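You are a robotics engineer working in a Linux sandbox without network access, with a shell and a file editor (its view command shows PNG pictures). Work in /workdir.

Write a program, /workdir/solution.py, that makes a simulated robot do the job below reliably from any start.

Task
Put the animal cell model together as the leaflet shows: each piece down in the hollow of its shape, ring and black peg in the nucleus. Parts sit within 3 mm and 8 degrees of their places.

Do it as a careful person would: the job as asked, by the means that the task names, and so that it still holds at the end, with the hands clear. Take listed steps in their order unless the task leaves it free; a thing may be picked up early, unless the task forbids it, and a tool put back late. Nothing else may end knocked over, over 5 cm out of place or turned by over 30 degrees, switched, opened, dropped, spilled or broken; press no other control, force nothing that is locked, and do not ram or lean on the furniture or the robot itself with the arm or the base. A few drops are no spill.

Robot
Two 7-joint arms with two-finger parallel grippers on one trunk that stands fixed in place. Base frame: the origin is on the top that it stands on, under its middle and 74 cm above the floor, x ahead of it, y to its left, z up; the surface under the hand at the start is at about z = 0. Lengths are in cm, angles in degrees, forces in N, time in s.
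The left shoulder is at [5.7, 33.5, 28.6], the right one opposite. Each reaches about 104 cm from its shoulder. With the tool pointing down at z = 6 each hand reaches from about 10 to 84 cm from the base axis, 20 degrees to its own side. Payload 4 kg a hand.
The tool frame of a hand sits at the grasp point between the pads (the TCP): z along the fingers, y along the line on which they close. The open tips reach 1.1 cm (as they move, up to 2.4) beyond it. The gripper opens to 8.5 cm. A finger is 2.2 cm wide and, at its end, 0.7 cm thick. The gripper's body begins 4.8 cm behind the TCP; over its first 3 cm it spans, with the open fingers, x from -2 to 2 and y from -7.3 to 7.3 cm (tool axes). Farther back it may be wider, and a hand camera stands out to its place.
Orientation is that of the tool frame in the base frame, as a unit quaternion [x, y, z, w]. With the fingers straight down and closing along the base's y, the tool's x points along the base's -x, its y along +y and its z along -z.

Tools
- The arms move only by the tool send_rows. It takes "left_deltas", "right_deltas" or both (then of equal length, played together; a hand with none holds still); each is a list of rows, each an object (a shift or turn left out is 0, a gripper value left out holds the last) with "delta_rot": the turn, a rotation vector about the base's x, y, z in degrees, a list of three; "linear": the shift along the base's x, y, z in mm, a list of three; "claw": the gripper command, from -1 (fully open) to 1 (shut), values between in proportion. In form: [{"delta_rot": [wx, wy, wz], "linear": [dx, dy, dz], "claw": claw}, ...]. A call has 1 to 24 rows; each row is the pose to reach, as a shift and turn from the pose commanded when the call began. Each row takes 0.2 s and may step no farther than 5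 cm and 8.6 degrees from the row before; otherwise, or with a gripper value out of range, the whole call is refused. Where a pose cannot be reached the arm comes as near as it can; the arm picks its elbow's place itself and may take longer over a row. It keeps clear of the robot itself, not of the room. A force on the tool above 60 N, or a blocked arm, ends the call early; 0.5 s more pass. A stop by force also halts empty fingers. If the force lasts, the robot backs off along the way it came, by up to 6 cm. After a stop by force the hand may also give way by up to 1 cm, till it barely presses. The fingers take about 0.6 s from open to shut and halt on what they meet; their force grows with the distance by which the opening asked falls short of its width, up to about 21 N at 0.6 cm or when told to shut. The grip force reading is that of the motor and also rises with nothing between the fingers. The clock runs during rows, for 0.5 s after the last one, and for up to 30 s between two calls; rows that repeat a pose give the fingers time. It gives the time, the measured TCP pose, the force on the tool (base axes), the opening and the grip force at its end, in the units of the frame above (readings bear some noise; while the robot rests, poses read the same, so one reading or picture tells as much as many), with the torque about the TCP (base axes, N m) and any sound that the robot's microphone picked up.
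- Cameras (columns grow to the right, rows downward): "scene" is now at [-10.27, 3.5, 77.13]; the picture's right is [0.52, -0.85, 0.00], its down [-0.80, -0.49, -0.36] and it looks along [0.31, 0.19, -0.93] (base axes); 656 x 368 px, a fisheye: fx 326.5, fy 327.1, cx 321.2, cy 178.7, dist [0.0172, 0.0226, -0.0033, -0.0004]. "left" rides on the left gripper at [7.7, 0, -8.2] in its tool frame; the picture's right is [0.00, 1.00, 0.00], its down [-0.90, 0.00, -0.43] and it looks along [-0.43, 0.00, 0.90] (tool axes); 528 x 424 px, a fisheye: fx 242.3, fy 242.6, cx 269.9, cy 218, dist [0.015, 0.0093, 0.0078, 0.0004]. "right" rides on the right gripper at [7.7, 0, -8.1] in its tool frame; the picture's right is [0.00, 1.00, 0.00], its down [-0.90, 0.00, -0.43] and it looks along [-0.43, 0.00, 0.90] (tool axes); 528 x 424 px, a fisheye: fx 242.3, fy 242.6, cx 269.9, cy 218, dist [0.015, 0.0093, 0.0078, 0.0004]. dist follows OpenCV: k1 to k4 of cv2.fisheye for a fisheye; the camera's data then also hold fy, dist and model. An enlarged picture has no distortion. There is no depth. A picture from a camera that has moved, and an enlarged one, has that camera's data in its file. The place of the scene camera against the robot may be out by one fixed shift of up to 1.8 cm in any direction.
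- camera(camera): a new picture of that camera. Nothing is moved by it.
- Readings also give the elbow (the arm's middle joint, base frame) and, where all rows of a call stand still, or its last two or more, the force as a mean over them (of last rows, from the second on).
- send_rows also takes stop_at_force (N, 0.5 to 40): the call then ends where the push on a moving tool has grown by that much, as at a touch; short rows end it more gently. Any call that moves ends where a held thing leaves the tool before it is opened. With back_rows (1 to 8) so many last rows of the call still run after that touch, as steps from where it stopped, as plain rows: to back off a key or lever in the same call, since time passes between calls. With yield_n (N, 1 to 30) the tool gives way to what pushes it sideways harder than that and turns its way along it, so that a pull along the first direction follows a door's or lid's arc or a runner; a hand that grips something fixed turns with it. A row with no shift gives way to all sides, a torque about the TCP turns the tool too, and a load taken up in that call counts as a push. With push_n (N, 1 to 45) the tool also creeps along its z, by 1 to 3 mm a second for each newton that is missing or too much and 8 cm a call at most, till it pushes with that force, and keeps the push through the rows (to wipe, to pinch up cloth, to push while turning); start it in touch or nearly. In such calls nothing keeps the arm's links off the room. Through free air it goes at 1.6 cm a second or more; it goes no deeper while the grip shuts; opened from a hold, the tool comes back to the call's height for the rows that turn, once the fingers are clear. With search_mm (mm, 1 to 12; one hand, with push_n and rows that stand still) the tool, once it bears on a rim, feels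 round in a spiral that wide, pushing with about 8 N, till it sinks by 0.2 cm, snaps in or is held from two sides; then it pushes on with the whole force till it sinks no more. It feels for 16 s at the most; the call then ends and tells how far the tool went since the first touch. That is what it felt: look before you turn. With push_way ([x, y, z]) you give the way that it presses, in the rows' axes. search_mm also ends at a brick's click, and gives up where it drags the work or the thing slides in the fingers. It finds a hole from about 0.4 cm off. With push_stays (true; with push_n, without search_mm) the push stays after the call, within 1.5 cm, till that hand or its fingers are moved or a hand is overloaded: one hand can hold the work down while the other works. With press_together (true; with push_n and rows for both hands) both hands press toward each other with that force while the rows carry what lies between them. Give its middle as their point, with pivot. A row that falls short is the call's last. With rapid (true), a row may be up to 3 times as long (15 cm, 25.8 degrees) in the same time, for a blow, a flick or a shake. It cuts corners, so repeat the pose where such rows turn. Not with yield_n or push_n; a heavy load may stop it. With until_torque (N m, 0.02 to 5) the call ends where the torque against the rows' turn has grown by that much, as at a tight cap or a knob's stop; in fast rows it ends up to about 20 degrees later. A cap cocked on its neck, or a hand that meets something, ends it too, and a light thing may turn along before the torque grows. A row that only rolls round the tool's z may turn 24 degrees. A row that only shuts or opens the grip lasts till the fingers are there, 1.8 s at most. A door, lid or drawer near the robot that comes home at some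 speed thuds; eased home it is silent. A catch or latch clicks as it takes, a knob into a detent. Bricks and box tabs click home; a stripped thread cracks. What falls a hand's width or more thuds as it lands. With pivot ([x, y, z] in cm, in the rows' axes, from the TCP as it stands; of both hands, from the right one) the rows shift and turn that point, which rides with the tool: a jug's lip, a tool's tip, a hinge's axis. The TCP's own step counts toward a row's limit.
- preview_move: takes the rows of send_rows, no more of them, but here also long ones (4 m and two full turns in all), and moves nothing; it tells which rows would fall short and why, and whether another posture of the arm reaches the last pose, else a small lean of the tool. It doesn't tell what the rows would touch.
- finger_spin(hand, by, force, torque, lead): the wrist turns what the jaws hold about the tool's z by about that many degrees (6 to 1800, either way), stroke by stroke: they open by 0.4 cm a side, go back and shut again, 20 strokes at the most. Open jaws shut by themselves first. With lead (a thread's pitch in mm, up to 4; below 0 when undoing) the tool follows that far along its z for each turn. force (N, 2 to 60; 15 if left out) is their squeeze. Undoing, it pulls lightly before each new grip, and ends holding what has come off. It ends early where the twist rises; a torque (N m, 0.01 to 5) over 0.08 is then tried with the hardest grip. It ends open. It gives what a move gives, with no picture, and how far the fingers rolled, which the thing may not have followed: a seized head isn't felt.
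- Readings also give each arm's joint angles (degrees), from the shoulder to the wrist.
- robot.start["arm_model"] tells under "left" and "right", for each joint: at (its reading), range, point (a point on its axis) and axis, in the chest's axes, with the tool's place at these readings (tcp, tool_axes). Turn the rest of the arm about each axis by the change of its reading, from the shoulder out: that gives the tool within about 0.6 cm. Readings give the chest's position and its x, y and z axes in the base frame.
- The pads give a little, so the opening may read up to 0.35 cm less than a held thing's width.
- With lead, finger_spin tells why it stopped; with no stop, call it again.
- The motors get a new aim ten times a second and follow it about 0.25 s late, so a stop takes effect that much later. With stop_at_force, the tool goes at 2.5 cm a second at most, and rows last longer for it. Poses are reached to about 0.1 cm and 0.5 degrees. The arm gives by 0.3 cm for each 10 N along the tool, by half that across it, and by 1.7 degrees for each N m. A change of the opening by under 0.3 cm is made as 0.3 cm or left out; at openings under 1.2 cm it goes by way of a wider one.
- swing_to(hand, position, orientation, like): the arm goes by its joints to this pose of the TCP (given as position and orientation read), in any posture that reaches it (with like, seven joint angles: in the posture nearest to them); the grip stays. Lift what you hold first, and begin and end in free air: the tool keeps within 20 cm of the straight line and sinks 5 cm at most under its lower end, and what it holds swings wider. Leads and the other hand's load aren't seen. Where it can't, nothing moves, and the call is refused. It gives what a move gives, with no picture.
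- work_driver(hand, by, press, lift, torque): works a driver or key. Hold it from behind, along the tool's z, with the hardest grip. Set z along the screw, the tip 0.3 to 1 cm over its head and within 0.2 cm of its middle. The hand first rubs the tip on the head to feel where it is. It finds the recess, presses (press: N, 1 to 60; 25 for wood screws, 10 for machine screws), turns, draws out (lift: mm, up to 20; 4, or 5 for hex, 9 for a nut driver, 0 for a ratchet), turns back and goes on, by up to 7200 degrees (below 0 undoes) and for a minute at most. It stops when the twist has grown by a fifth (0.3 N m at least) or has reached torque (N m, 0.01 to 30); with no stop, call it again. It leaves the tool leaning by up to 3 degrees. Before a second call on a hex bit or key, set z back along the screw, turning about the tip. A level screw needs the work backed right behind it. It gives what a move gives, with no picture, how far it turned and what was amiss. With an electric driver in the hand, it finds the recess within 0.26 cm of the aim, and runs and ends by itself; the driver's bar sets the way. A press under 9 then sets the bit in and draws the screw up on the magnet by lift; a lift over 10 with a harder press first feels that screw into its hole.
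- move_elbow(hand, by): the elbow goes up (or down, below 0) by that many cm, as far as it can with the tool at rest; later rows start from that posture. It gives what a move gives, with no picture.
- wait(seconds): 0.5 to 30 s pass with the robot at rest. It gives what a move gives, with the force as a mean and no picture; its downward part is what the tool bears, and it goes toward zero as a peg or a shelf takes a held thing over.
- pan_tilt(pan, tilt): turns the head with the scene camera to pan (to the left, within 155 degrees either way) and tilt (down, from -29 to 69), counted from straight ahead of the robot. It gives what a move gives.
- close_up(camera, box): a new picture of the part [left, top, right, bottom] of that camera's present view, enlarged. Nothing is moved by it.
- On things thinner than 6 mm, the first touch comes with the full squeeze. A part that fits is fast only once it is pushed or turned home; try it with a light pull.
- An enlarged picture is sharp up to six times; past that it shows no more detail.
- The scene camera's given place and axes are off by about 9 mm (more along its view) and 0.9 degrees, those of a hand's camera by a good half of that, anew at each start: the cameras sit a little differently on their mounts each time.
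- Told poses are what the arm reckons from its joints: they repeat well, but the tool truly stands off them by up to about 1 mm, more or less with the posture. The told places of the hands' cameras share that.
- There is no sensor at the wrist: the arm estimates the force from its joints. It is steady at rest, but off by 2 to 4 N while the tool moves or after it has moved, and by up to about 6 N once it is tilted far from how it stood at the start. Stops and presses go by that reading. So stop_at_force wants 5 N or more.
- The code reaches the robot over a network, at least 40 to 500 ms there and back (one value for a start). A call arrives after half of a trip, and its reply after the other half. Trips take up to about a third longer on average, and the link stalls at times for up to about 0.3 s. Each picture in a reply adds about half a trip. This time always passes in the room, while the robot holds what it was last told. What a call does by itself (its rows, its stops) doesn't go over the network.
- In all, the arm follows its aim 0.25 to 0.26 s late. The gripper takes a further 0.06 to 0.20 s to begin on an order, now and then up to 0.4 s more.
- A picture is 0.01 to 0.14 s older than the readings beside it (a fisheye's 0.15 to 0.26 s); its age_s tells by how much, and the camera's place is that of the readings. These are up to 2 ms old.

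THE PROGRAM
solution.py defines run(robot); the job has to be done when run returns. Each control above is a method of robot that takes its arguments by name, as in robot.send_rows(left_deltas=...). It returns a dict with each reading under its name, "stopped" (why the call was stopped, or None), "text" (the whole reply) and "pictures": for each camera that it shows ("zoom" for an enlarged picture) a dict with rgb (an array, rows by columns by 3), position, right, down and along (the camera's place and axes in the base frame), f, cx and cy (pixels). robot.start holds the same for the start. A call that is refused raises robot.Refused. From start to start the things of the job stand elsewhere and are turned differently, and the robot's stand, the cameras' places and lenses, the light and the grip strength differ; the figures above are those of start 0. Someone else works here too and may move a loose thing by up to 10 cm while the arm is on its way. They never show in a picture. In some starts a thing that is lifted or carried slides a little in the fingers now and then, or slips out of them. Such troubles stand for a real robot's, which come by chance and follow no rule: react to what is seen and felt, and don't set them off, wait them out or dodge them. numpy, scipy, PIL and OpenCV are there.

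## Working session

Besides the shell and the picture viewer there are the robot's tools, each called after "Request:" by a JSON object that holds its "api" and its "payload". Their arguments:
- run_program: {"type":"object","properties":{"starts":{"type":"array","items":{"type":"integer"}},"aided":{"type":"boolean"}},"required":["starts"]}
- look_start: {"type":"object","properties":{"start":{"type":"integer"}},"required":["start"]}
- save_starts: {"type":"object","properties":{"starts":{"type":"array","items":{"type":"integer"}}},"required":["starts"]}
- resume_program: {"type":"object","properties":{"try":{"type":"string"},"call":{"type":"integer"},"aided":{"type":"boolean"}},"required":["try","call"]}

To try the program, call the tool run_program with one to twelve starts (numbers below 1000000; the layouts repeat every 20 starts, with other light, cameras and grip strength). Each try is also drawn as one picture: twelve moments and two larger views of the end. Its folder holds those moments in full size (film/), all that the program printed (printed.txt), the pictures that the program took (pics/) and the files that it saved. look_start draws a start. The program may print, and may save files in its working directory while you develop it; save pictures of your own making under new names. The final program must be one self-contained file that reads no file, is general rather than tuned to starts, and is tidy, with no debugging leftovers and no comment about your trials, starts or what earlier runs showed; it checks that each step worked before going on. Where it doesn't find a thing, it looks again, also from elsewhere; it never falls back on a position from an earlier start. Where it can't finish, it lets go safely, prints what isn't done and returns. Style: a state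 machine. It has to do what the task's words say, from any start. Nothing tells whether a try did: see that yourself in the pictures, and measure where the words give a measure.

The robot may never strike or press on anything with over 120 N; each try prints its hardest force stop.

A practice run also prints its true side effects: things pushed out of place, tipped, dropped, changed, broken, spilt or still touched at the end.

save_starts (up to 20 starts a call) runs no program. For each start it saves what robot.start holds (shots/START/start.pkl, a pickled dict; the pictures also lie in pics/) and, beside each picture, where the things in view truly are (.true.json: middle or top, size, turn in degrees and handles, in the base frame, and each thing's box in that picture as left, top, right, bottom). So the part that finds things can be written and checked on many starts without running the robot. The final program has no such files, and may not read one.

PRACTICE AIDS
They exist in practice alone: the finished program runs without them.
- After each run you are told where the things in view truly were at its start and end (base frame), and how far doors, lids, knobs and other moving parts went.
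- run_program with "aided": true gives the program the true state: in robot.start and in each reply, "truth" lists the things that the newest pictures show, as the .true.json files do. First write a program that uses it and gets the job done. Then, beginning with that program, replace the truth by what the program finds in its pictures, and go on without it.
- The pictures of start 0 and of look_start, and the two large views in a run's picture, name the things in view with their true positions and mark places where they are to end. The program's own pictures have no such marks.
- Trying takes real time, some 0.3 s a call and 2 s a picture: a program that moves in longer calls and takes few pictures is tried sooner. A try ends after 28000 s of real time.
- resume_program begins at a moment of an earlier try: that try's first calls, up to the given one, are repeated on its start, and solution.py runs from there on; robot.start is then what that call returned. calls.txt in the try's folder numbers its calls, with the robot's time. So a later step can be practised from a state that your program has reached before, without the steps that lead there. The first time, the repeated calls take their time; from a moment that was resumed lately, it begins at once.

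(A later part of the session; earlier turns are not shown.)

```bash
cd /workdir && cat src/g_arm.py; cat mk.py trace.py
```

```text
# ---------------------------------------------------------------------------------------------
# The arms
# ---------------------------------------------------------------------------------------------

def hand_turn(heading, tilt=0.0):
    """The tool pointing down, its camera toward the heading. A positive tilt raises the camera."""
    return turn(Z_AXIS, heading) @ turn(Y_AXIS, -tilt) @ np.diag([1.0, -1.0, -1.0])


def swing_and_heading(pose):
    swing = shortest_turn(-Z_AXIS, pose[:3, 2])
    return rotation_vector(swing), yaw_of(swing.T @ pose[:3, :3])


def separation(a, b):
    """How far two poses lie apart, in cm and in degrees."""
    step = difference(a, b)
    return float(np.linalg.norm(step[:3])), float(np.degrees(np.linalg.norm(step[3:])))


def straight(start, goal, pace):
    """The rows of a straight move, at most pace cm each."""
    length, angle = separation(goal, start)
    count = int(np.ceil(max(length / pace, angle / min(Arm.TURN_PACE, 6 * pace), 1e-6)))
    step = difference(goal, start)
    return [nudged(start, step * (k + 1) / count) for k in range(count)]


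def way_out(tool):
    """The steepest direction in which the open fingers slide off what lies between them."""
    return unit(Z_AXIS - tool[:3, 1] * tool[2, 1])


class Link:
    """The robot, with the newest of its readings."""

    def __init__(self, robot):
        self.robot, self.start = robot, robot.start
        self.readings = dict(robot.start)

    def call(self, name, **arguments):
        reply = getattr(self.robot, name)(**arguments)
        self.readings.update(reply)
        return reply

    def attempt(self, name, **arguments):
        """The reply to a call, or None if it was refused."""
        try:
            return self.call(name, **arguments)
        except self.robot.Refused as refusal:
            print(f"{name} was refused: {refusal}")
            return None


class Arm:
    """One arm: its kinematics, its moves and its hand's camera."""
    WRIST, UPPER_ARM, NEAREST, FARTHEST = 31.0, 42.1, 25.2, 72.0
    HOME = np.radians([-20, 15, 0, 80, 0, 85, 0])
    MIDDLE = np.array([30.0, 0.0, 0.0])
    PACE, TURN_PACE, ROWS = 4.2, 7.8, 21
    MOUNT = make_pose(turn(Y_AXIS, -25.5) @ turn(Z_AXIS, 90), (7.7, 0, -8.15))

    def __init__(self, link, side):
        self.link, self.side = link, side
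        model = link.start["arm_model"][side]
        chest = make_pose(np.array(link.start["chest axes"]).T, link.start["chest position"])
        self.zero, self.limits = np.radians(model["at"]), np.radians(model["range"])
        self.pivots, self.axes = apply(chest, model["point"]), unit(model["axis"]) @ chest[:3, :3].T
        self.zero_tool = chest @ make_pose(Rotation.from_matrix(np.array(model["tool_axes"]).T).as_matrix(),
                                           model["tcp"])
        self.shoulder = np.r_[self.pivots[0, :2], self.pivots[1, 2]]
        self.lens = link.start["pictures"][side]
        self.camera = Camera()

    def reading(self, name):
        return self.link.readings[f"{self.side}_{name}"]

    @property
    def tool(self):
        return make_pose(Rotation.from_quat(self.reading("orientation")).as_matrix(), self.reading("position"))

    @property
    def joints(self):
        return np.radians(self.reading("joint angles"))

    @property
    def opening(self):
        return float(np.clip(self.reading("grip_width"), 0, Gripper.FULL))

    def chain(self, joints):
        """The tool's pose, and the joints' points and axes."""
        turns = Rotation.from_rotvec(self.axes * (joints - self.zero)[:, None]).as_matrix()
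        rotation, shift, pivots, axes = np.eye(3), np.zeros(3), [], []
        for pivot, axis, own in zip(self.pivots, self.axes, turns):
            pivots.append(rotation @ pivot + shift)
            axes.append(rotation @ axis)
            rotation = rotation @ own
            shift = pivots[-1] - rotation @ pivot
        return make_pose(rotation, shift) @ self.zero_tool, np.array(pivots), np.array(axes)

    def follow(self, joints, rows):
        """The joint angles after these rows, or None if they come too near a joint's end."""
        margins = np.radians([8, 4, 8, 1, 8, 4, 8])
        low, high = np.minimum(self.limits[:, 0] + margins, joints), np.maximum(self.limits[:, 1] - margins, joints)
        weights = np.array([0.01] * 3 + [1.0] * 3)
        for row in rows:
            for _ in range(6):
                tool, pivots, axes = self.chain(joints)
                miss = difference(row, tool) * weights
                if np.abs(miss).max() < 0.002:
                    break
                jacobian = np.c_[np.cross(axes, tool[:3, 3] - pivots), axes].T * weights[:, None]
                joints = joints + jacobian.T @ np.linalg.solve(jacobian @ jacobian.T + 1e-5 * np.eye(6), miss)
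            else:
                return None
            if (joints < low - 0.005).any() or (joints > high + 0.005).any() or pivots[3, 2] < 22:
                return None
        return joints

    def wrist_offset(self, tools):
        return tools[..., :3, 3] - self.WRIST * tools[..., :3, 2] - self.shoulder

    def twist(self, tools):
        """The camera's heading, counted from the direction that leads away from the shoulder."""
        camera, z = tools[..., :3, 0], tools[..., :3, 2]
        camera = camera[..., :2] + z[..., :2] * (camera[..., 2] / np.maximum(1 - z[..., 2], 0.1))[..., None]
        return wrapped(bearing_of(camera) - bearing_of(self.wrist_offset(tools)))

    def strain(self, tools):
        """How awkward these tool poses are for the arm: 0 is easy, infinity is out of reach."""
        wrist = self.wrist_offset(tools)
        span, from_above = np.linalg.norm(wrist, axis=-1), np.linalg.norm(wrist - self.UPPER_ARM * Z_AXIS, axis=-1)
        cost = 2 * ramp(span, 29, self.NEAREST) + 2 * ramp(span, 64, self.FARTHEST) + 2 * ramp(from_above, 41, 36)
        cost = cost + 3 * ramp(np.abs(self.twist(tools)), 135, 175)
        return np.where((span > self.NEAREST) & (span < self.FARTHEST) & (from_above > 36), cost, np.inf)

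    def discomfort(self, points, margin=0):
        """How awkward it is to work at these points of the table; 0 where it is easy."""
        span = np.linalg.norm(points[..., :2] - self.shoulder[:2], axis=-1)
        return (6 * ramp(span - margin, 27, 17) + 3 * ramp(span + 2 * margin, 62, 71)
                + 50 * ramp(span + margin, 72, 85))

    def effort(self, start, goals):
        """About how many seconds it takes from one tool pose to others."""
        way = np.linalg.norm(goals[..., :3, 3] - start[..., :3, 3], axis=-1)
        return np.maximum(way / self.PACE, np.abs(self.twist(goals) - self.twist(start)) / self.TURN_PACE) * 0.2

    def glide(self, start, goal, spin, level, bulge, points, shares):
        """Poses on the way from start to goal, with the points above a level and the wrist in reach."""
        (swing, heading), (last_swing, _) = swing_and_heading(start), swing_and_heading(goal)
        share = shares[:, None]
        poses = np.tile(np.eye(4), (len(shares), 1, 1))
        turns = Rotation.from_rotvec(swing + share * (last_swing - swing)) * \
            Rotation.from_rotvec(np.radians(heading + share * spin) * Z_AXIS)
        poses[:, :3, :3] = turns.as_matrix() @ hand_turn(0)
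        poses[:, :3, 3] = start[:3, 3] + share * (goal[:3, 3] - start[:3, 3])
        poses[:, 0, 3] -= bulge * np.minimum(1, 2.5 * np.sin(np.pi * shares))
        poses[:, 2, 3] = np.maximum(poses[:, 2, 3], level - (poses[:, 2, :3] @ points.T).min(1))
        for height, radius in ((0, 28), (self.UPPER_ARM, 39)):
            wrist = self.wrist_offset(np.array([start, goal, *poses])) - height * Z_AXIS
            radius, wrist = min(radius, *np.linalg.norm(wrist[:2], axis=1)), wrist[2:]
            lack = np.sqrt(np.maximum(radius ** 2 - wrist[:, 2] ** 2, 0)) - np.linalg.norm(wrist[:, :2], axis=1)
            poses[:, :2, 3] += unit(wrist[:, :2]) * np.maximum(lack, 0)[:, None]
        return poses

    def route(self, scene, start, joints, goal, load=np.zeros((0, 3)), pace=PACE):
        """Rows that lead up, across and down to the goal, and the joint angles there; or None.

        load: the points of what the hand holds, in the tool frame.
        """
        points, level = np.vstack([Gripper.HULL, load]), scene.carry_level if len(load) else scene.travel_level
        spin = wrapped(swing_and_heading(goal)[1] - swing_and_heading(start)[1])
        spins = sorted((spin, spin - np.copysign(360, spin)), key=lambda s: abs(self.twist(start) + s))
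        fine = np.linspace(0, 1, 121)
        for spin in spins[:2 if abs(self.twist(start) + spins[1]) < 290 else 1]:
            tries = 0
            for rise, bulge in ((0, 0), (2, 0), (0, 7), (2, 7), (8, 0), (2, 14), (8, 14), (23, 0)):
                way = partial(self.glide, start, goal, spin, level + rise, bulge, points)
                poses = way(fine)
                swept = points @ poses[::3, :3, :3].transpose(0, 2, 1) + poses[::3, None, :3, 3]
                room = scene.headroom(swept, level).min(1)
                if room.min() < (room[0] - 0.3 if room[0] < 0 else 0) or room[-1] < 0:
                    continue
                turns = Rotation.from_matrix(poses[:, :3, :3])
                steps = np.maximum(np.linalg.norm(np.diff(poses[:, :3, 3], axis=0), axis=1) / pace,
                                   np.degrees((turns[1:] * turns[:-1].inv()).magnitude()) / self.TURN_PACE)
                run = np.r_[0, np.cumsum(steps + 1e-9)]
                rows = list(way(np.interp(np.linspace(0, run[-1], int(run[-1]) + 2), run, fine)))
                if separation(start, rows[0])[0] > 0.2:
                    rows = straight(start, rows[0], min(pace, 2.5)) + rows
                if separation(goal, rows[-1])[0] > 0.2:
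                    rows += [rows[-1]] + straight(rows[-1], goal, min(pace, 2.5))
                end = self.follow(joints, rows)
                if end is not None:
                    return rows, end
                tries += 1
                if tries == 2:
                    break
        return None

    def deltas(self, rows):
        """The rows as the robot takes them. Their turns run on past half a turn."""
        deltas, rotation = [], np.zeros(3)
        for row in rows:
            step = difference(row, self.tool)
            ways = np.array([step[3:], step[3:] - 2 * np.pi * unit(step[3:])])
            rotation = ways[np.linalg.norm(ways - rotation, axis=1).argmin()]
            deltas.append({"linear": (step[:3] * 10).tolist(), "delta_rot": np.degrees(rotation).tolist()})
        return {f"{self.side}_deltas": deltas}

    def accepts(self, rows):
        """Whether the robot itself finds these rows in reach."""
        kept = [rows[k] for k in np.unique(np.linspace(0, len(rows) - 1, 24).round().astype(int))]
        reply = self.link.attempt("preview_move", **self.deltas(kept))
        return reply is None or f"{self.side} hand would fall short" not in reply

    def play(self, rows, opening=None, **options):
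        """Sends the rows. Tells whether the hand came to the last of them without a stop."""
        for part in np.array_split(np.array(rows), -(-len(rows) // self.ROWS)):
            deltas = self.deltas(part)
            if opening is not None:
                deltas[f"{self.side}_deltas"][0]["claw"] = float(np.clip(1 - 2 * opening / Gripper.FULL, -1, 1))
            reply = self.link.attempt("send_rows", **deltas, **options)
            length, angle = separation(self.tool, part[-1])
            if reply is None or reply["stopped"] or length > 0.7 or angle > 3:
                return False
        return True

    def travel(self, rows, opening=None):
        """Sends the rows and lets the hand come to rest."""
        return self.play(list(rows) + [rows[-1]] * 2, opening)

    def go_home(self, scene):
        """Brings the hand high and to its own side, with the elbow up. Tells whether it is there."""
        rolled = [np.r_[self.HOME[:6], np.radians(roll)] for roll in range(-135, 136, 15)]
        homes = sorted(((self.chain(joints)[0], joints) for joints in rolled),
                       key=lambda home: self.effort(self.tool, home[0]))
        for inward in (0, 8, 8):
            open_homes = (home for home in homes if self.route(scene, self.tool, self.joints, home[0]))
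            tool, joints = next(open_homes, homes[0])
            if self.go(scene, tool):
                break
            shift = inward * unit((self.MIDDLE - self.tool[:3, 3]) * (1, 1, 0))
            shift[2] = np.clip(tool[2, 3] - self.tool[2, 3], 0, 10)
            self.play(straight(self.tool, shifted(self.tool, shift), 2.0))
        if np.abs(self.joints - joints).max() > np.radians(20):
            self.link.attempt("swing_to", hand=self.side, position=tool[:3, 3].tolist(),
                              orientation=Rotation.from_matrix(tool[:3, :3]).as_quat().tolist(),
                              like=np.degrees(joints).tolist())
        return separation(self.tool, tool)[0] < 3

    def raise_elbow(self):
        """Undoes the sideways drift of the elbow, with the tool at rest."""
        _, pivots, _ = self.chain(self.joints)
        axis = unit(pivots[5] - pivots[1])
        out = pivots[3] - pivots[1] - axis * ((pivots[3] - pivots[1]) @ axis)
        sag = np.linalg.norm(out) * np.linalg.norm(axis[:2]) - out[2]
        if sag > 1.0:
            self.link.attempt("move_elbow", hand=self.side, by=float(sag))

    def go(self, scene, goal, load=np.zeros((0, 3)), pace=PACE, opening=None):
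        """Travels above the pieces to a pose. Tells whether the hand is there."""
        way = self.route(scene, self.tool, self.joints, goal, load, pace)
        return bool(way) and self.travel(way[0], opening)

    def feel(self, goal, pace, force=8):
        """A straight move that ends at a touch."""
        return self.play(straight(self.tool, goal, pace), stop_at_force=force)

    def feel_round(self, radius):
        """Bears lightly on a rim and feels round it for the hole."""
        self.link.call("send_rows", **self.deltas([self.tool] * 2),
                       push_n=8, push_way=[0, 0, -1], search_mm=10 * radius)

    def back_out(self, height):
        """Rises by this height, the way that the fingers slide off what lies between them."""
        way = way_out(self.tool)
        return self.play(straight(self.tool, shifted(self.tool, way * height / way[2]), 1.3))

    def grip(self, opening):
        claw = float(np.clip(1 - 2 * opening / Gripper.FULL, -1, 1))
        self.link.call("send_rows", **{f"{self.side}_deltas": [{"claw": claw}]})

    def picture(self, point, half):
        """An enlarged view of what lies within about half cm of a point."""
        lens, (height, width) = self.lens, self.lens["rgb"].shape[:2]
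        local = apply(inverse(self.tool @ self.MOUNT @ self.camera.correction), point)
        angle = np.radians(angle_between(local, Z_AXIS))
        middle = np.array([lens["cx"], lens["cy"]]) + unit(local[:2]) * lens["f"] * angle
        radius = min(lens["f"] * np.arctan(half / np.linalg.norm(local)), height // 2 - 1)
        middle = np.clip(middle, radius, np.array([width, height]) - radius)
        box = np.r_[middle - radius, middle + radius].round().astype(int).tolist()
        reply = self.link.call("close_up", camera=self.side, box=box)
        return View(reply["pictures"]["zoom"], self.camera, self.tool, self.opening)

    def look(self, scene, point, distance, half, slant=(0, 0), unlike=(), twist=None, opening=Gripper.FULL):
        """Brings the camera about this far from a point and takes a view of it, or returns None.

        slant: the wanted angles (degrees, along x and y) of the eye from straight above the point.
        unlike: views from whose directions this one is to differ. twist: the one wanted.
        """
        slants = slant + np.vstack([[(0, 0)], oval(7, 7, 6), oval(14, 14, 10), oval(22, 22, 14), oval(32, 32, 14)])
        toward = at_height(unit(slants) * np.sin(np.radians(np.linalg.norm(slants, axis=1)))[:, None],
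                           np.cos(np.radians(np.linalg.norm(slants, axis=1))))
        slant_cost = (np.linalg.norm(slants - slant, axis=1) / 14) ** 2
        for view in unlike:
            apart = np.degrees(np.arccos(np.clip(toward @ unit(view.eye - point), -1, 1)))
            slant_cost += 12 * ramp(apart, 26, 8)
        tilts, headings = (grid.ravel() for grid in np.meshgrid((-24, -12, 0, 12, 24), np.arange(0, 360, 15)))
        turns = np.array([hand_turn(*both) for both in zip(headings, tilts)])
        tools = np.tile(np.eye(4), (len(toward), len(turns), 1, 1))
        tools[..., :3, :3] = turns
        tools[..., :3, 3] = point + distance * toward[:, None] - turns @ self.MOUNT[:3, 3]
        sight = np.einsum("dk,tkj->dtj", -toward, turns @ self.MOUNT[:3, :3])
        sideways, upward = np.degrees(np.arcsin(sight[..., 0])), -np.degrees(np.arctan2(sight[..., 1], sight[..., 2]))
        spare = max(28 - np.degrees(np.arctan(half / distance)), 2)
        cost = slant_cost[:, None] + self.strain(tools) + 0.4 * self.effort(self.tool, tools)
        cost += np.maximum(tilts / 40, -tilts / 16)
        cost += (np.maximum(np.abs(upward - 14) - spare, 0) / 4) ** 2 + (sideways / 15) ** 2
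        if twist is not None:
            cost += (wrapped(self.twist(tools) - twist) / 15) ** 2
        tools, cost, tries = tools.reshape(-1, 4, 4), cost.ravel(), 0
        while cost.min() < 30 and tries < 25:
            tool, cost[cost.argmin()] = tools[cost.argmin()], np.inf
            if scene.headroom(apply(tool, Gripper.HULL), scene.travel_level).min() < 0.5:
                continue
            way = self.route(scene, self.tool, self.joints, tool)
            if way and self.accepts(way[0]) and self.travel(way[0], opening):
                return self.picture(point, half)
            tries += 1
            cost += 2 * ramp(np.linalg.norm(tools[:, :3, :3] - tool[:3, :3], axis=(1, 2)), 1.0, 0.3)
        return None
import dev,sys
open('/workdir/solution.py','w').write(dev.source('' if 'final' in sys.argv else open('/workdir/trace.py').read()))


# ======== development tracing ========
import pickle,time,traceback,builtins
_log=open('log.txt','w');_REC=[];_J=[None];_notes=[]
def print(*a):builtins.print(*a,file=_log,flush=True)
_KN={'model nucleus':NUCLEUS,'chromatin ring':RING,'model nucleolus':PEG,'rough reticulum':ROUGH,'smooth reticulum':SMOOTH,'golgi body':GOLGI,'model centrosome':CENTROSOME,'model mitochondrion':MITOCHONDRION,'model lysosome':LYSOSOME,'model vacuole':VACUOLE,'model peroxisome':PEROXISOME}
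def _r(a,n=2):return np.round(np.array(a,float),n).tolist()
def _truth(link):
    t=link.readings.get('truth') or []
    if isinstance(t,dict): t=[x for v in t.values() for x in (v if isinstance(v,list) else [])]
    return t
def _wrap(obj,name,after):
    f=getattr(obj,name) if not isinstance(obj,dict) else obj[name]
    def g(*a,**k):
        r=f(*a,**k);after(r,*a,**k);return r
    if isinstance(obj,dict):obj[name]=g
    else:setattr(obj,name,g)
def _call(r,link,name,**k):
    if r and r.get('stopped'):print('    !',name,r['stopped'][:110])
    if r and name=='preview_move' and 'short' in r['text']:print('    ! preview',r['text'][:200])
    if r and name=='send_rows' and 'search_mm' in k:print('    ! search',r['text'][-300:].replace('\n',' '))
    if r and 'sound' in r['text']:print('    ! sound',[l for l in r['text'].split('\n') if 'sound' in l])
_wrap(Link,'call',_call)
def _pic(v,arm,point,half):
    if v is None:return
    j=_J[0];v.number=len(_REC);sc=j.scene
    _REC.append(dict(picture={k:x for k,x in v.picture.items() if k!='rgb'},joints=arm.joints,png=cv2.imencode('.png',v.rgb)[1],tool=v.tool,opening=v.opening,side=arm.side,camera=(arm.camera.correction,arm.camera.gains),state=j.state,kind=j.kind and j.kind.name,point=point,body=sc.body,leaflet=sc.leaflet,seated={(s.kind.name,s.index):p for s,p in sc.seated.items()},in_hand=j.in_hand,truth=_truth(arm.link),clock=arm.link.readings['clock']))
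_wrap(Arm,'picture',_pic)
_wrap(Arm,'look',lambda v,arm,sc,p,*a,**k:v or print('    ! no view',arm.side,_r(p,0)))
_wrap(Arm,'go',lambda r,arm,*a,**k:r or print('    ! go failed',arm.side,_r(arm.tool[:3,3],1),_r(a[1][:3,3],1),arm.reading('joint angles')))
_wrap(Arm,'go_home',lambda r,arm,*a,**k:r or print('    ! home failed',arm.side))
_wrap(globals(),'fit_piece',lambda f,b,*a:print('    fit',[x.view.number for x in b],f'q{f.quality:.2f}',_r(f.pose[:3,3]),f'lean {lean_of(f.pose):.0f}'))
_wrap(globals(),'calibrate',lambda r,s:print('    cal',len(s),_r(difference(r[0].correction,np.eye(4))*([1]*3+[57.3]*3)),_r(r[1][:3,3]),f'{yaw_of(r[1]):.1f} e{r[2]:.3f}',_r(r[0].gains)))
_wrap(globals(),'search_leaflet',lambda r,v:print('    leaflet',_r(r[0][:2,3],1),f'{r[1]:.2f}'))
_wrap(globals(),'refine_body',lambda r,v,p,*a,**k:print('    body',[getattr(x,'number','') for x in v],_r(r.pose[:3,3]-p[:3,3]),f'{wrapped(yaw_of(r.pose)-yaw_of(p)):.1f} s{r.quality:.2f} n{r.count}'))
def _rp(f,views,kind,pose,*a,**k):
    if 'leeway' in k and k['leeway'][0]!=3 and 'axes' not in k:
        d=difference(f.pose,pose);ax=k.get('axes',np.eye(3));print('    refit',[v.number for v in views],kind.name[:6],f'q{f.quality:.2f} n{f.count}',_r(d[:3]@ax),_r(np.degrees(d[3:]@ax),1))
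_wrap(globals(),'refine_piece',_rp)
def _rh(f,v,kind,pose,sol):
    d=difference(f.pose,pose);ax=v.tool[:3,:3];print('    held',v.number,kind.name[:6],f'q{f.quality:.2f} n{f.count}',_r(d[:3]@ax),_r(np.degrees(d[3:]@ax),1))
_wrap(globals(),'refine_held',_rh)
def _feel(r,arm,goal,*a,**k):print('    feel',r,_r(arm.tool[:3,3]-goal[:3,3]),'F',arm.reading('force'),'w',arm.opening)
_wrap(Arm,'feel',_feel)
_wrap(Arm,'grip',lambda r,arm,o:print('    grip',round(o,2),'->',arm.opening,arm.reading('grip_force')))
def _state(name):
    f=getattr(Job,name)
    def g(j):
        _J[0]=j;j.state=name;t=time.process_time()
        try:r=f(j)
        except Exception:
            print(traceback.format_exc());_notes.append('EXC');raise
        m=j.move
        more=''
        if name=='plan' and r is State.GRASP:
            tl=lambda T:round(np.degrees(np.arcsin(T[2,0])))
            more=f"{'slot' if m.goal.slot else 'SPOT'} {_r(m.goal.pose[:2,3],0)} tilt {tl(m.pose@m.hold.tool)}/{tl(m.goal.pose@m.hold.tool)} w{m.hold.width:.2f} +{m.opening-m.hold.width:.1f}/{m.release-m.hold.width:.1f} c{m.cost:.1f}"
        if name=='choose' and r is State.INSPECT:more=str(_r(j.point,0))
        print(f"{j.arm.link.readings['clock']:.0f} {j.arm.side[0]} {j.kind.name[:6] if j.kind else ''} {name}->{r.name} cpu{time.process_time()-t:.1f}",more)
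        usual={'start':'FIND_BODY','find_body':'CALIBRATE','calibrate':'SURVEY','survey':'CHOOSE CALIBRATE','choose':'INSPECT REVIEW','inspect':'PLAN','plan':'GRASP','grasp':'CARRY','carry':'ALIGN','align':'INSERT','insert':'CHECK','check':'CHOOSE','review':'PARK','park':'DONE'}
        if r.name not in usual.get(name,''):_notes.append(f"{j.kind.name[:4] if j.kind else ''}:{name[:5]}>{r.name[:5]}")
        if j.arm.link.readings['clock']>LIMIT:raise KeyboardInterrupt
        return r
    setattr(Job,name,g)
for _s in State:
    if _s is not State.DONE:_state(_s.name.lower())
LIMIT=2000
def run(robot):
    t0=time.time();j=Job(robot)
    try:j.run()
    except BaseException:
        print(traceback.format_exc());builtins.print(traceback.format_exc()[-400:])
    pickle.dump(_REC,open('rec.pkl','wb'))
    builtins.print(len(j.scene.seated),'seated; clock',round(j.arm.link.readings['clock']),'real',round(time.time()-t0),' '.join(_notes)[:500])
```

```bash
cd /workdir && cat src/h_plan.py; cat rec.py lg.py; ls runs
```

```text
# ---------------------------------------------------------------------------------------------
# Planning a grasp together with the setting down
# ---------------------------------------------------------------------------------------------

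@dataclass
class Hold:
    """The tool's pose in the frame of the piece that it holds, and the width between its pads."""
    tool: np.ndarray
    width: float


@dataclass
class Goal:
    """A pose to bring a piece to: in a slot of the model, or on a free spot to be taken up afresh."""
    pose: np.ndarray
    slot: Slot = None
    cost: float = 0.0


@dataclass
class Plan:
    kind: Kind
    pose: np.ndarray
    hold: Hold
    goal: Goal
    opening: float
    release: float
    cost: float


def slot_goals(scene, kind):
    spins = np.linspace(0, 360, kind.symmetry or 24, endpoint=False)
    return [Goal(scene.body @ slot.pose @ flat_pose(0, 0, 0, spin), slot)
            for slot in scene.vacant(kind) for spin in spins]


def spot_cost(scene, arms, spots):
    """How awkward these spots are for these arms, and how easily a piece could roll off the table from them."""
    return 7 * ramp(scene.ground.from_edge(spots), 26, 8) + 2 * sum(arm.discomfort(spots, 5) for arm in arms)


def spot_goals(scene, arms, kind, pose, up):
    """Poses on free spots in easy reach of these arms, with this direction of the piece's frame pointing up."""
    ground, solid, free = scene.ground, kind.solid, scene.free_ground()
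    spots = at_height(ground.places[::6, ::6].reshape(-1, 2), ground.floor[::6, ::6].ravel())
    spots = spots[free[::6, ::6].ravel() > 1.5]
    turns = [turn(Z_AXIS, yaw) @ shortest_turn(up, Z_AXIS) for yaw in range(0, 360, 15)]
    room = np.array([free[ground.cells(spots[:, None] + solid.surface[::5] @ each.T)].min(1) for each in turns]).T
    cost = np.linalg.norm(spots - pose[:3, 3], axis=1) / 12 + spot_cost(scene, arms, spots)
    cost = np.where(room > 1.5, cost[:, None] + 3 * ramp(room, 6, 1.5), np.inf)
    height, goals = -(solid.hull @ up).min(), []
    for _ in range(6):
        if not np.isfinite(cost).any():
            break
        k = cost.min(1).argmin()
        goals += [Goal(make_pose(each, spots[k] + (0, 0, height)), None, price)
                  for each, price in zip(turns, cost[k]) if np.isfinite(price)]
        cost[np.linalg.norm(spots - spots[k], axis=1) < 7] = np.inf
    for goal in goals if abs(up[2]) < 0.5 else ():
        raising = make_pose(hand_turn(bearing_of(-goal.pose[:3, 2]), 58), goal.pose[:3, 3] + (0, 0, 2.5))
        goal.cost += min(arms[0].strain(raising), 8) + 5 * ramp(abs(arms[0].twist(raising)), 70, 130)
        goal.cost += 6 * (scene.clearance(apply(raising, Gripper.HULL)).min() < 0)
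    return [goal for goal in goals
            if np.linalg.norm(goal.pose[:3, 3] - pose[:3, 3]) > 6 or turn_between(kind, goal.pose, pose) > 40]


def resting_ways(kind, pose):
    """The directions of the piece's frame to set upward on a free spot, the most useful first.

    A piece that lies high on its side may also be set on the edge of its foot, from where it settles upright.
    One that cannot be turned where it lies is first moved as it is.
    """
    now, solid = pose[2, :3], kind.solid
    ways = [Z_AXIS, -Z_AXIS] if kind.reversible else [Z_AXIS]
    if lean_of(pose) < 35:
        return ways[:1]
    side = unit(now * (1, 1, 0))
    if abs(now[2]) < 0.3 and np.degrees(np.arctan2(solid.height / 2, solid.height_of_middle(side))) < 33:
        ways.append(unit(side + 0.93 * Z_AXIS))
    sides = []
    for up in sorted(solid.rests, key=lambda up: -up @ now):
        if len(sides) < 6 and all(angle_between(up, other) > 40 for other in sides):
            sides.append(up)
    return [up for up in ways + sides if angle_between(up, now) < 112] + [-Z_AXIS] * (lean_of(pose) > 145)


def side_pinches(kind, ups, to_slot):
    """Pinches across a piece's walls: the point between the pads, the tool's rotation, and a cost."""
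    grips = [(*grip, 0.7 * rank) for rank, grip in enumerate(kind.grips)]
    grips = grips or [(0, 0, direction, 0) for direction in range(0, 180, 15)]
    grips += [(*grip, 3 if abs(ups[0][2] * ups[1][2]) < 0.5 else 6) for grip in kind.end_grips if not to_slot]
    grips += [(0, 0, bearing_of(up) + 90, 5) for up in ups if kind.grips and abs(up[2]) < 0.5]
    for x, y, direction, cost in grips:
        for heading in (direction + 90, direction - 90):
            for tilt in range(-170, 181, 10 if angle_between(*ups) < 45 else 5):
                yield np.array([x, y, 0.0]), hand_turn(heading, tilt), cost


def end_pinches(up):
    """Pinches of a lying piece by its top and its foot."""
    down = -unit(up * (1, 1, 0))
    for closing in (Z_AXIS, -Z_AXIS):
        rotation = np.c_[np.cross(closing, down), closing, down]
        for aside in (0, -0.45, 0.45, -0.85, 0.85):
            for tilt in (0, -7, 7, -15, 15, 30):
                yield aside * rotation[:, 0], rotation @ turn(Y_AXIS, tilt), 1 + 3 * abs(aside)


def pinches(kind, ups, to_slot):
    """The pinches that suit a piece with each of these two directions up, with their costs."""
    lying = abs(ups[0][2]) < 0.6 and abs(ups[1][2]) < 0.75
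    for point, rotation, cost in [*side_pinches(kind, ups, to_slot), *(end_pinches(ups[0]) if lying else ())]:
        local = np.array(ups) @ rotation
        leans, askew = np.degrees(np.arccos(np.clip(-local[:, 2], -1, 1))), np.abs(local[:, 1]).max()
        if leans[0] < 66 and leans[1] < (31 if to_slot else 66) and local[:, 0].min() > -0.72 and askew < 0.7:
            camera_low = ramp(-local[:, 0], 0.3, 0.72).sum()
            yield point, rotation, cost + leans[0] / 30 + leans[1] / 5 + 6 * camera_low + 12 * askew


def make_hold(solid, point, rotation, floors):
    """The hold whose pads reach as deep as the floors, given as (up, level), allow; None if too shallow."""
    half, pad = Gripper.PAD_HALF_WIDTH, point
    for up, level in floors:
        lowest = pad @ up - half * (abs(rotation[:, 0] @ up) + abs(rotation[:, 2] @ up))
        pad = pad + up * max(level - lowest, 0)
    heights = np.arange(solid.FOOT_CHAMFER - solid.height / 2, solid.height / 2 - solid.chamfer, 0.05)
    by_ends = abs(rotation[2, 1]) > 0.9
    contact = np.outer(np.arange(-0.6, 0.6, 0.05), floors[0][0]) if by_ends else point + np.outer(heights, Z_AXIS)
    contact = (contact - pad) @ rotation
    if 0.05 * np.sum((np.abs(contact[:, 0]) < half - 0.15) & (contact[:, 2] < half - 0.15)) < 0.3:
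        return None
    wall = (np.vstack([solid.hull] + [at_height(solid.outline.points, z) for z in heights[::4]]) - pad) @ rotation
    between = wall[(np.abs(wall[:, 0]) < half + 0.05) & (wall[:, 2] < half), 1]
    width = float(np.ptp(between)) if len(between) else np.inf
    if width > Gripper.FULL - 0.9:
        return None
    offset = (0, (between.max() + between.min()) / 2, half - Gripper.reach(width))
    return Hold(make_pose(rotation, pad + rotation @ offset), width)


def hand_fits(scene, solid, pose, hold, opening, margin=0.1):
    """Whether the hand has room to close on a piece at this pose, and to leave it with this opening."""
    tool = pose @ hold.tool
    for width, lift in ((opening, 0), (hold.width, 0), (opening, 1.2), (opening, 2.6)):
        points, wanted = Gripper.points(round(width, 1))
        points = apply(tool, points) + lift * way_out(tool)
        if (scene.clearance(points) - wanted).min() < margin:
            return False
        near = points[np.linalg.norm(points - pose[:3, 3], axis=1) < solid.radius + 0.5]
        if width == opening and len(near) and solid.distance(apply(inverse(pose), near)).min() < margin:
            return False
    return True


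def above_pick(scene, solid, pose, hold):
    """Where the hand waits over a piece, clear of it."""
    tool = pose @ hold.tool
    level = max(scene.travel_level, apply(pose, solid.hull)[:, 2].max() + 1.5)
    lowest = apply(tool, Gripper.points(round(hold.width, 1))[0])[:, 2].min()
    return shifted(tool, way_out(tool) * max(level - lowest, 2.5) / way_out(tool)[2])


def above_goal(scene, solid, goal):
    """The pose of the piece when it is carried over its goal."""
    bottom = solid.lowest(goal.pose)
    return shifted(goal.pose, (0, 0, max(scene.carry_level - bottom, (goal.slot.sunk if goal.slot else 0) + 1.2)))


CARRY_PACE = 3.0


def rehearse_pick(scene, arm, solid, pose, hold):
    """The rows down to a piece and up again, and the joint angles after them; None if the arm cannot follow."""
    hover = above_pick(scene, solid, pose, hold)
    there = arm.route(scene, arm.tool, arm.joints, hover)
    dip = [pose @ hold.tool, hover]
    joints = there and arm.follow(there[1], dip)
    return None if joints is None else (there[0] + dip, joints)


def rehearse_carry(scene, arm, solid, hold, pick, goal):
    """The rows of the pick and on to the goal; None if the arm cannot follow."""
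    rows, joints = pick
    load = apply(inverse(hold.tool), solid.surface[::3])
    carry = arm.route(scene, rows[-1], joints, above_goal(scene, solid, goal) @ hold.tool, load)
    down = [goal.pose @ hold.tool]
    return rows + carry[0] + down if carry and arm.follow(carry[1], down) is not None else None


def make_plan(scene, arm, kind, pose, goals, preview=True):
    """The easiest plan that takes a piece to one of the goals, which all have the same side of it up."""
    solid = kind.solid
    ups = (pose[2, :3], goals[0].pose[2, :3]) if goals else ()
    ways = list(pinches(kind, ups, bool(goals[0].slot))) if goals else []
    if not ways:
        return None
    sunk = goals[0].slot.sunk if goals[0].slot else 0
    backs, openings, releases = (0, 0.35, 0.68), (1.7, 0.9), (1.2, 0.7)
    rough = np.array([make_pose(rotation, point - rotation[:, 2]) for point, rotation, _ in ways])
    picks, places = pose @ rough, np.array([goal.pose for goal in goals]) @ rough[:, None]
    cost = np.array([way[2] for way in ways]) + arm.strain(picks) + 0.25 * arm.effort(arm.tool, picks)
    cost = cost[:, None] + arm.strain(places) + 0.3 * arm.effort(picks[:, None], places) + [goal.cost for goal in goals]
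    cost = (cost[:, None, :, None, None] + np.reshape([0, 1.5, 3.5], (3, 1, 1, 1))
            + np.reshape([0, 2.0], (2, 1)) + np.array([0, 1.2])).astype(np.float32)

    @lru_cache(maxsize=None)
    def hold_of(way, back):
        floors = [(up, (solid.hull @ up).min() + rim + 0.2 + backs[back]) for up, rim in zip(ups, (0, sunk))]
        return make_hold(solid, *ways[way][:2], floors)

    @lru_cache(maxsize=None)
    def pick_of(way, back):
        return rehearse_pick(scene, arm, solid, pose, hold_of(way, back))

    known = {}

    def fits(place, hold, extra):
        key = (np.round(place @ hold.tool, 2) + 0.0).tobytes(), extra
        if key not in known:
            known[key] = hand_fits(scene, solid, place, hold, min(hold.width + extra, Gripper.FULL))
        return known[key]

    rehearsals = 0
    for _ in range(2500):
        way, back, goal, opening, release = np.unravel_index(cost.argmin(), cost.shape)
        if np.isinf(cost.min()) or rehearsals == 40:
            break
        hold = hold_of(way, back)
        if hold is None:
            cost[way, back] = np.inf
        elif not fits(pose, hold, openings[opening]):
            cost[way, back, :, opening] = np.inf
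        elif not fits(goals[goal].pose, hold, releases[release]):
            cost[way, back, goal, :, release] = np.inf
        elif pick_of(way, back) is None:
            rehearsals += 1
            cost[way] = np.inf
        else:
            rows = rehearse_carry(scene, arm, solid, hold, pick_of(way, back), goals[goal])
            if rows and (not preview or arm.accepts(rows)):
                widths = np.minimum(hold.width + np.array([openings[opening], releases[release]]), Gripper.FULL)
                return Plan(kind, pose, hold, goals[goal], *widths, cost.min())
            rehearsals += 1
            cost[way] += 0.5
            cost[way, :, goal] = np.inf
    return None


def plan_for_slot(scene, arm, kind, pose, preview=True):
    return make_plan(scene, arm, kind, pose, slot_goals(scene, kind), preview) if lean_of(pose) < 35 else None


def plan_for_spot(scene, arm, taker, kind, pose):
    """A plan that sets a piece on a free spot, standing if it can be, for the taker to go on from."""
    plans = (make_plan(scene, arm, kind, pose, spot_goals(scene, (arm, taker), kind, pose, up))
             for up in resting_ways(kind, pose))
    return next(filter(None, plans), None)


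def plan_for_push(scene, arm, kind, pose):
    """A plan in which the shut fingers push a piece more into the open."""
    solid, free, options = kind.solid, scene.free_ground(), []
    points = apply(pose, solid.surface)
    foot = np.r_[points[:, :2].mean(0), points[:, 2].min() + 0.3]
    least = min(scene.clearance(points + 0.25 * Z_AXIS).min(), 0) - 0.1
    for way in at_height(oval(1, 1, 24), 0):
        if min(scene.clearance(points + length * way + 0.25 * Z_AXIS).min() for length in (1, 3, 6)) < least:
            continue
        room = free[scene.ground.cells(points + 6 * way)].min()
        goal = Goal(shifted(pose, 6 * way), cost=8 * ramp(room, 7, 0) + spot_cost(scene, [arm], foot + 6 * way))
        line = foot - np.outer(np.arange(0, 8, 0.2), way)
        near = line[np.linalg.norm(line[:, None, :2] - points[:, :2], axis=2).min(1) < 1.9]
        for heading, tilt in product(range(0, 360, 30), (0, 20, -20, 40, 55)):
            rotation = hand_turn(heading, tilt)
            tips = (near[-1] if len(near) else foot) + Gripper.PAD_HALF_WIDTH * abs(rotation[2, 0]) * Z_AXIS
            tool = make_pose(rotation, tips - Gripper.reach(0) * rotation[:, 2])
            cost = goal.cost + arm.strain(tool) + abs(tilt) / 20 + 0.25 * arm.effort(arm.tool, tool)
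            options.append((cost, Hold(inverse(pose) @ tool, 0.0), goal))
    for cost, hold, goal in sorted((option for option in options if np.isfinite(option[0])), key=itemgetter(0)):
        if all(hand_fits(scene, solid, place, hold, 0.0) for place in (pose, goal.pose)):
            pick = rehearse_pick(scene, arm, solid, pose, hold)
            if pick and arm.accepts(pick[0][:-1] + [goal.pose @ hold.tool]):
                return Plan(kind, pose, hold, goal, 0.0, 0.0, cost)
    return None


def levelled(kind, pose):
    """The pose of a round piece, spun about its axis until its x is level."""
    if kind.symmetry:
        return pose
    x = unit(np.cross(Z_AXIS, pose[:3, 2])) if 2 < lean_of(pose) < 178 else unit(X_AXIS - pose[:3, 2] * pose[0, 2])
    return make_pose(np.c_[x, np.cross(pose[:3, 2], x), pose[:3, 2]], pose[:3, 3])
from data import *
import glob
def rec(run):
    R=pickle.load(open(sorted(glob.glob(f'runs/*{run}/rec.pkl'))[-1],'rb'));return R
def view(r):
    return View(dict(r['picture'],rgb=cv2.imdecode(r['png'],1)),Camera(*r['camera']),r['tool'],r['opening'])
KN={k.name:k for k in LEAFLET_ORDER}
def scene(r):
    sc=Scene([(6,33,28.6),(6,-33,28.6)]);sc.body,sc.leaflet=r['body'],r['leaflet'];sc.seated={Slot(KN[n],i):p for (n,i),p in r['seated'].items()};return sc
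def show(items,cols=4,size=380,fn='v/a.png',like=False):
    ims=[];lab=[]
    for run,ns in items:
        R=rec(run)
        for n in ns:
            v=view(R[n]);ims.append(v.rgb);lab.append(f"{run[-4:]} {n} {R[n]['state']}")
            if like:ims.append((v.likeness(KN[R[n]['kind']])*255).astype(np.uint8));lab.append('')
    mont(ims,cols,fn,(size,size),lab)
import sys,re,glob
# usage: lg.py run pattern [maxblocks] [from clock] [to clock]  prints state blocks whose header matches; previews are condensed
blocks=[];cur=[];pv={}
for l in open(sorted(glob.glob(f'/workdir/runs/*{sys.argv[1]}/log.txt'))[-1]):
    l=l.rstrip()
    if l.startswith('    ! preview'):
        m=re.search(r'\(row \d+: ([^;(]*)',l);k=m.group(1)[:40] if m else l[14:60];pv[k]=pv.get(k,0)+1;continue
    if l.startswith('    body') and float(re.search(r' s([\d.]+)',l).group(1))>.7 and '-b' not in sys.argv:continue
    if 'changed by as much' in l:continue
    head=re.match(r'\d+ [lr] ',l)
    if head and pv:cur.append('    ! previews '+str(pv));pv={}
    cur.append(re.sub(r' cpu0\.\d','',l)[:190])
    if head:blocks.append(cur);cur=[]
if cur:blocks.append(cur)
a=[int(x) for x in sys.argv[3:] if x!='-b']+[999,0,1e9][len([x for x in sys.argv[3:] if x!='-b']):]
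n=0
for b in blocks:
    m=re.match(r'\d+',b[-1]);t=int(m.group()) if m else 1e8
    if re.search(sys.argv[2],b[-1]) and a[1]<=t<=a[2]:
        print('\n'.join(b));n+=1
        if n>=a[0]:break
002_start1
003_start0
004_start1
005_start1
006_start5
007_start13
007_start16
008_start15
008_start20
008_start26
008_start29
008_start38
008_start51
009_start2
009_start3
009_start4
010_start0
010_start1
010_start11
010_start13
010_start16
010_start18
010_start5
010_start6
010_start8
010_start9
011_start102
011_start103
011_start104
011_start107
011_start110
011_start112
011_start114
011_start115
011_start117
011_start119
011_start18
011_start9
012_start117
012_start3
013_start200
013_start201
013_start203
013_start205
013_start206
013_start208
013_start209
013_start211
013_start213
013_start216
013_start217
013_start218
```

```bash
cd /workdir && python3 lg.py 013_start209 'review' 3 | cut -c1-130 | head -90
```

```text
    body [132] [0.25, -0.02, -0.0] -0.6 s0.42 n237
    refit [133] nucleu q0.55 n129 [0.01, -0.03, 0.0] [-0.0, 0.0, 0.0]
    refit [133] nucleu q0.55 n129 [0.0, -0.03, 0.0] [-0.0, 0.0, 0.0]
    refit [134, 135] nucleu q0.63 n272 [0.03, -0.02, 0.25] [-1.4, 3.1, -0.0]
    refit [134, 135] nucleu q0.63 n272 [0.03, -0.02, 0.25] [-1.4, 3.1, -0.0]
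    refit [133] chroma q0.50 n108 [-0.07, -0.04, 0.0] [0.0, -0.0, -0.0]
    refit [133] chroma q0.50 n108 [-0.1, -0.04, -0.0] [0.0, 0.0, -0.0]
    refit [137, 138] chroma q0.76 n191 [-0.02, -0.11, 0.12] [-0.3, 0.2, 0.0]
    refit [137, 138] chroma q0.75 n192 [-0.02, -0.11, 0.12] [-0.3, -0.1, -0.0]
    refit [133] black  q0.42 n35 [-0.05, 0.07, -0.0] [-0.0, -0.0, 0.0]
    refit [133] black  q0.42 n35 [-0.05, 0.07, -0.0] [-0.0, -0.0, 0.0]
    refit [140, 141] black  q0.40 n84 [-0.04, -0.01, 0.07] [-0.1, -1.7, 0.0]
    refit [140, 141] black  q0.37 n84 [-0.02, 0.11, 0.08] [4.2, -1.9, 0.1]
    refit [133] rough  q0.62 n181 [-0.04, 0.03, -0.0] [-0.0, -0.0, 0.2]
    refit [133] rough  q0.62 n181 [-0.04, 0.03, -0.0] [-0.0, -0.0, 0.2]
    refit [133] centro q0.48 n48 [0.03, -0.01, -0.0] [-0.0, 0.0, 1.3]
    refit [133] centro q0.48 n48 [0.03, -0.01, -0.0] [-0.0, 0.0, 1.3]
    refit [142, 143] centro q0.68 n117 [0.1, 0.05, 0.02] [0.9, -3.7, 0.1]
    refit [142, 143] centro q0.68 n118 [0.1, 0.05, 0.02] [1.0, -3.7, 0.0]
    refit [133] mitoch q0.46 n52 [-0.1, -0.17, 0.0] [0.0, 0.0, 0.3]
    refit [133] mitoch q0.46 n55 [-0.1, -0.17, 0.0] [0.0, 0.0, 0.7]
    refit [144, 145] mitoch q0.55 n142 [0.1, -0.03, -0.01] [0.7, -2.6, 0.8]
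    refit [144, 145] mitoch q0.61 n138 [0.1, -0.04, 0.0] [-0.1, -2.9, 0.9]
    refit [133] lysoso q0.71 n46 [0.0, 0.06, 0.0] [0.0, 0.0, -0.0]
    refit [133] lysoso q0.71 n46 [0.0, 0.06, 0.0] [0.0, 0.0, -0.0]
    refit [133] vacuol q0.66 n66 [-0.05, 0.09, -0.0] [0.0, -0.0, 2.8]
    refit [133] vacuol q0.66 n66 [-0.05, 0.09, -0.0] [0.0, -0.0, 2.8]
    refit [146] smooth q0.62 n100 [0.0, 0.02, 0.0] [-0.0, 0.0, -0.2]
    refit [146] smooth q0.62 n100 [0.0, 0.02, 0.0] [-0.0, 0.0, -0.2]
    refit [146] golgi  q0.59 n75 [0.06, -0.03, 0.0] [0.0, -0.0, -0.1]
    refit [146] golgi  q0.60 n75 [0.06, -0.03, 0.0] [0.0, -0.0, -0.3]
    refit [146] mitoch q0.54 n48 [0.06, -0.01, 0.0] [0.0, -0.0, -0.2]
    refit [146] mitoch q0.55 n49 [0.06, -0.01, 0.0] [0.0, -0.0, -0.2]
    refit [147, 148] mitoch q0.63 n119 [0.1, -0.02, 0.0] [-0.6, 1.0, -0.2]
    refit [147, 148] mitoch q0.62 n134 [0.11, -0.05, -0.01] [-2.2, 0.3, -0.2]
    refit [146] mitoch q0.44 n64 [-0.01, 0.1, 0.0] [0.0, -0.0, -1.7]
    refit [146] mitoch q0.47 n72 [-0.01, 0.08, 0.0] [0.0, -0.0, -1.0]
    refit [149, 150] mitoch q0.51 n129 [0.05, 0.07, 0.1] [2.5, -3.4, 1.0]
    refit [149, 150] mitoch q0.50 n126 [0.05, 0.07, 0.08] [2.3, -3.4, 0.9]
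    refit [146] lysoso q0.77 n48 [-0.01, 0.02, 0.0] [-0.0, 0.0, 0.0]
    refit [146] lysoso q0.77 n48 [-0.01, 0.02, 0.0] [-0.0, 0.0, 0.0]
    refit [146] peroxi q0.57 n49 [-0.04, 0.1, -0.0] [-0.0, -0.0, -0.9]
    refit [146] peroxi q0.57 n49 [-0.04, 0.1, -0.0] [-0.0, -0.0, -1.0]
682 r peroxi review->CHOOSE cpu2.8
    body [155] [0.28, -0.02, -0.0] -0.6 s0.45 n252
    refit [156] nucleu q0.57 n143 [-0.01, -0.03, 0.0] [0.0, -0.0, -0.0]
    refit [156] nucleu q0.56 n143 [-0.01, -0.03, 0.0] [0.0, -0.0, -0.0]
    refit [156] chroma q0.50 n108 [-0.07, -0.05, 0.0] [0.0, 0.0, 0.0]
    refit [156] chroma q0.50 n108 [-0.07, -0.05, 0.0] [0.0, 0.0, 0.0]
    refit [157, 158] chroma q0.58 n216 [0.0, -0.04, 0.45] [-2.6, -0.4, -0.0]
    refit [157, 158] chroma q0.58 n216 [0.0, -0.04, 0.45] [-2.5, -0.4, -0.0]
    refit [156] rough  q0.55 n166 [-0.06, 0.0, -0.0] [-0.0, -0.0, -0.0]
    refit [156] rough  q0.55 n166 [-0.06, 0.0, 0.0] [-0.0, -0.0, -0.0]
    refit [160, 161] rough  q0.61 n329 [0.01, -0.06, 0.19] [-3.8, -2.9, -0.1]
    refit [160, 161] rough  q0.61 n327 [0.02, -0.07, 0.22] [-4.3, -3.3, -0.0]
    refit [156] centro q0.49 n53 [0.04, -0.02, 0.0] [-0.0, -0.0, 2.0]
    refit [156] centro q0.48 n50 [0.04, -0.02, -0.0] [-0.0, -0.0, 2.1]
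    refit [162, 163] centro q0.64 n107 [0.1, 0.04, -0.0] [1.4, -1.8, -0.4]
    refit [162, 163] centro q0.66 n101 [0.11, 0.04, 0.0] [1.5, -1.8, -0.5]
    refit [156] mitoch q0.49 n51 [-0.17, 0.01, 0.0] [-0.0, 0.0, -0.9]
    refit [156] mitoch q0.49 n52 [-0.17, 0.02, 0.0] [-0.0, 0.0, -1.1]
    refit [164, 165] mitoch q0.57 n104 [0.12, -0.05, -0.03] [3.7, -7.4, -0.2]
    refit [164, 165] mitoch q0.55 n99 [0.13, -0.02, 0.04] [4.1, -6.7, -1.0]
    refit [156] lysoso q0.80 n39 [-0.01, 0.06, -0.0] [0.0, 0.0, -0.0]
    refit [156] lysoso q0.80 n39 [-0.01, 0.06, -0.0] [0.0, 0.0, -0.0]
    refit [156] vacuol q0.71 n66 [-0.05, 0.07, 0.0] [-0.0, -0.0, 0.8]
    refit [156] vacuol q0.71 n66 [-0.05, 0.07, 0.0] [-0.0, -0.0, 0.8]
    refit [156] black  q0.41 n33 [-0.06, 0.06, -0.0] [0.0, 0.0, 0.0]
    refit [156] black  q0.40 n33 [-0.06, 0.06, -0.0] [0.0, 0.0, 0.0]
    refit [166, 167] black  q0.58 n80 [0.04, 0.03, 0.01] [-0.4, -3.5, -0.0]
    refit [166, 167] black  q0.59 n78 [0.04, 0.0, 0.03] [-1.5, -3.5, -0.0]
    refit [168] smooth q0.63 n100 [-0.0, 0.03, 0.0] [-0.0, 0.0, -0.3]
    refit [168] smooth q0.63 n100 [-0.0, 0.03, 0.0] [-0.0, 0.0, -0.3]
    refit [168] golgi  q0.56 n75 [0.06, -0.03, 0.0] [0.0, -0.0, 0.0]
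    refit [168] golgi  q0.55 n75 [0.06, -0.03, 0.0] [0.0, -0.0, -0.0]
    refit [168] mitoch q0.55 n51 [0.06, -0.01, 0.0] [0.0, -0.0, -0.5]
    refit [168] mitoch q0.55 n52 [0.06, -0.01, 0.0] [0.0, -0.0, -0.5]
    refit [168] mitoch q0.45 n64 [-0.02, 0.1, 0.0] [0.0, -0.0, -1.6]
    refit [168] mitoch q0.48 n70 [-0.01, 0.1, 0.0] [0.0, -0.0, -1.4]
    refit [169, 170] mitoch q0.57 n130 [-0.03, -0.09, 0.09] [-3.8, 0.7, -0.3]
    refit [169, 170] mitoch q0.55 n125 [-0.02, -0.06, 0.07] [-2.5, 0.1, -0.1]
    refit [168] lysoso q0.75 n48 [-0.01, 0.02, -0.0] [0.0, 0.0, 0.0]
    refit [168] lysoso q0.75 n48 [-0.01, 0.02, -0.0] [0.0, 0.0, 0.0]
    refit [168] peroxi q0.59 n49 [-0.04, 0.1, -0.0] [-0.0, 0.0, -1.1]
    refit [168] peroxi q0.59 n49 [-0.04, 0.1, -0.0] [-0.0, 0.0, -1.2]
748 r black  review->CHOOSE cpu2.6
    body [195] [-0.09, -0.01, -0.0] -0.6 s0.44 n247
    refit [196] nucleu q0.57 n139 [-0.0, -0.02, 0.0] [0.0, -0.0, -0.0]
    refit [196] nucleu q0.57 n139 [-0.0, -0.02, 0.0] [0.0, -0.0, -0.0]
    refit [196] rough  q0.54 n166 [-0.05, 0.02, -0.0] [0.0, -0.0, 0.0]
```

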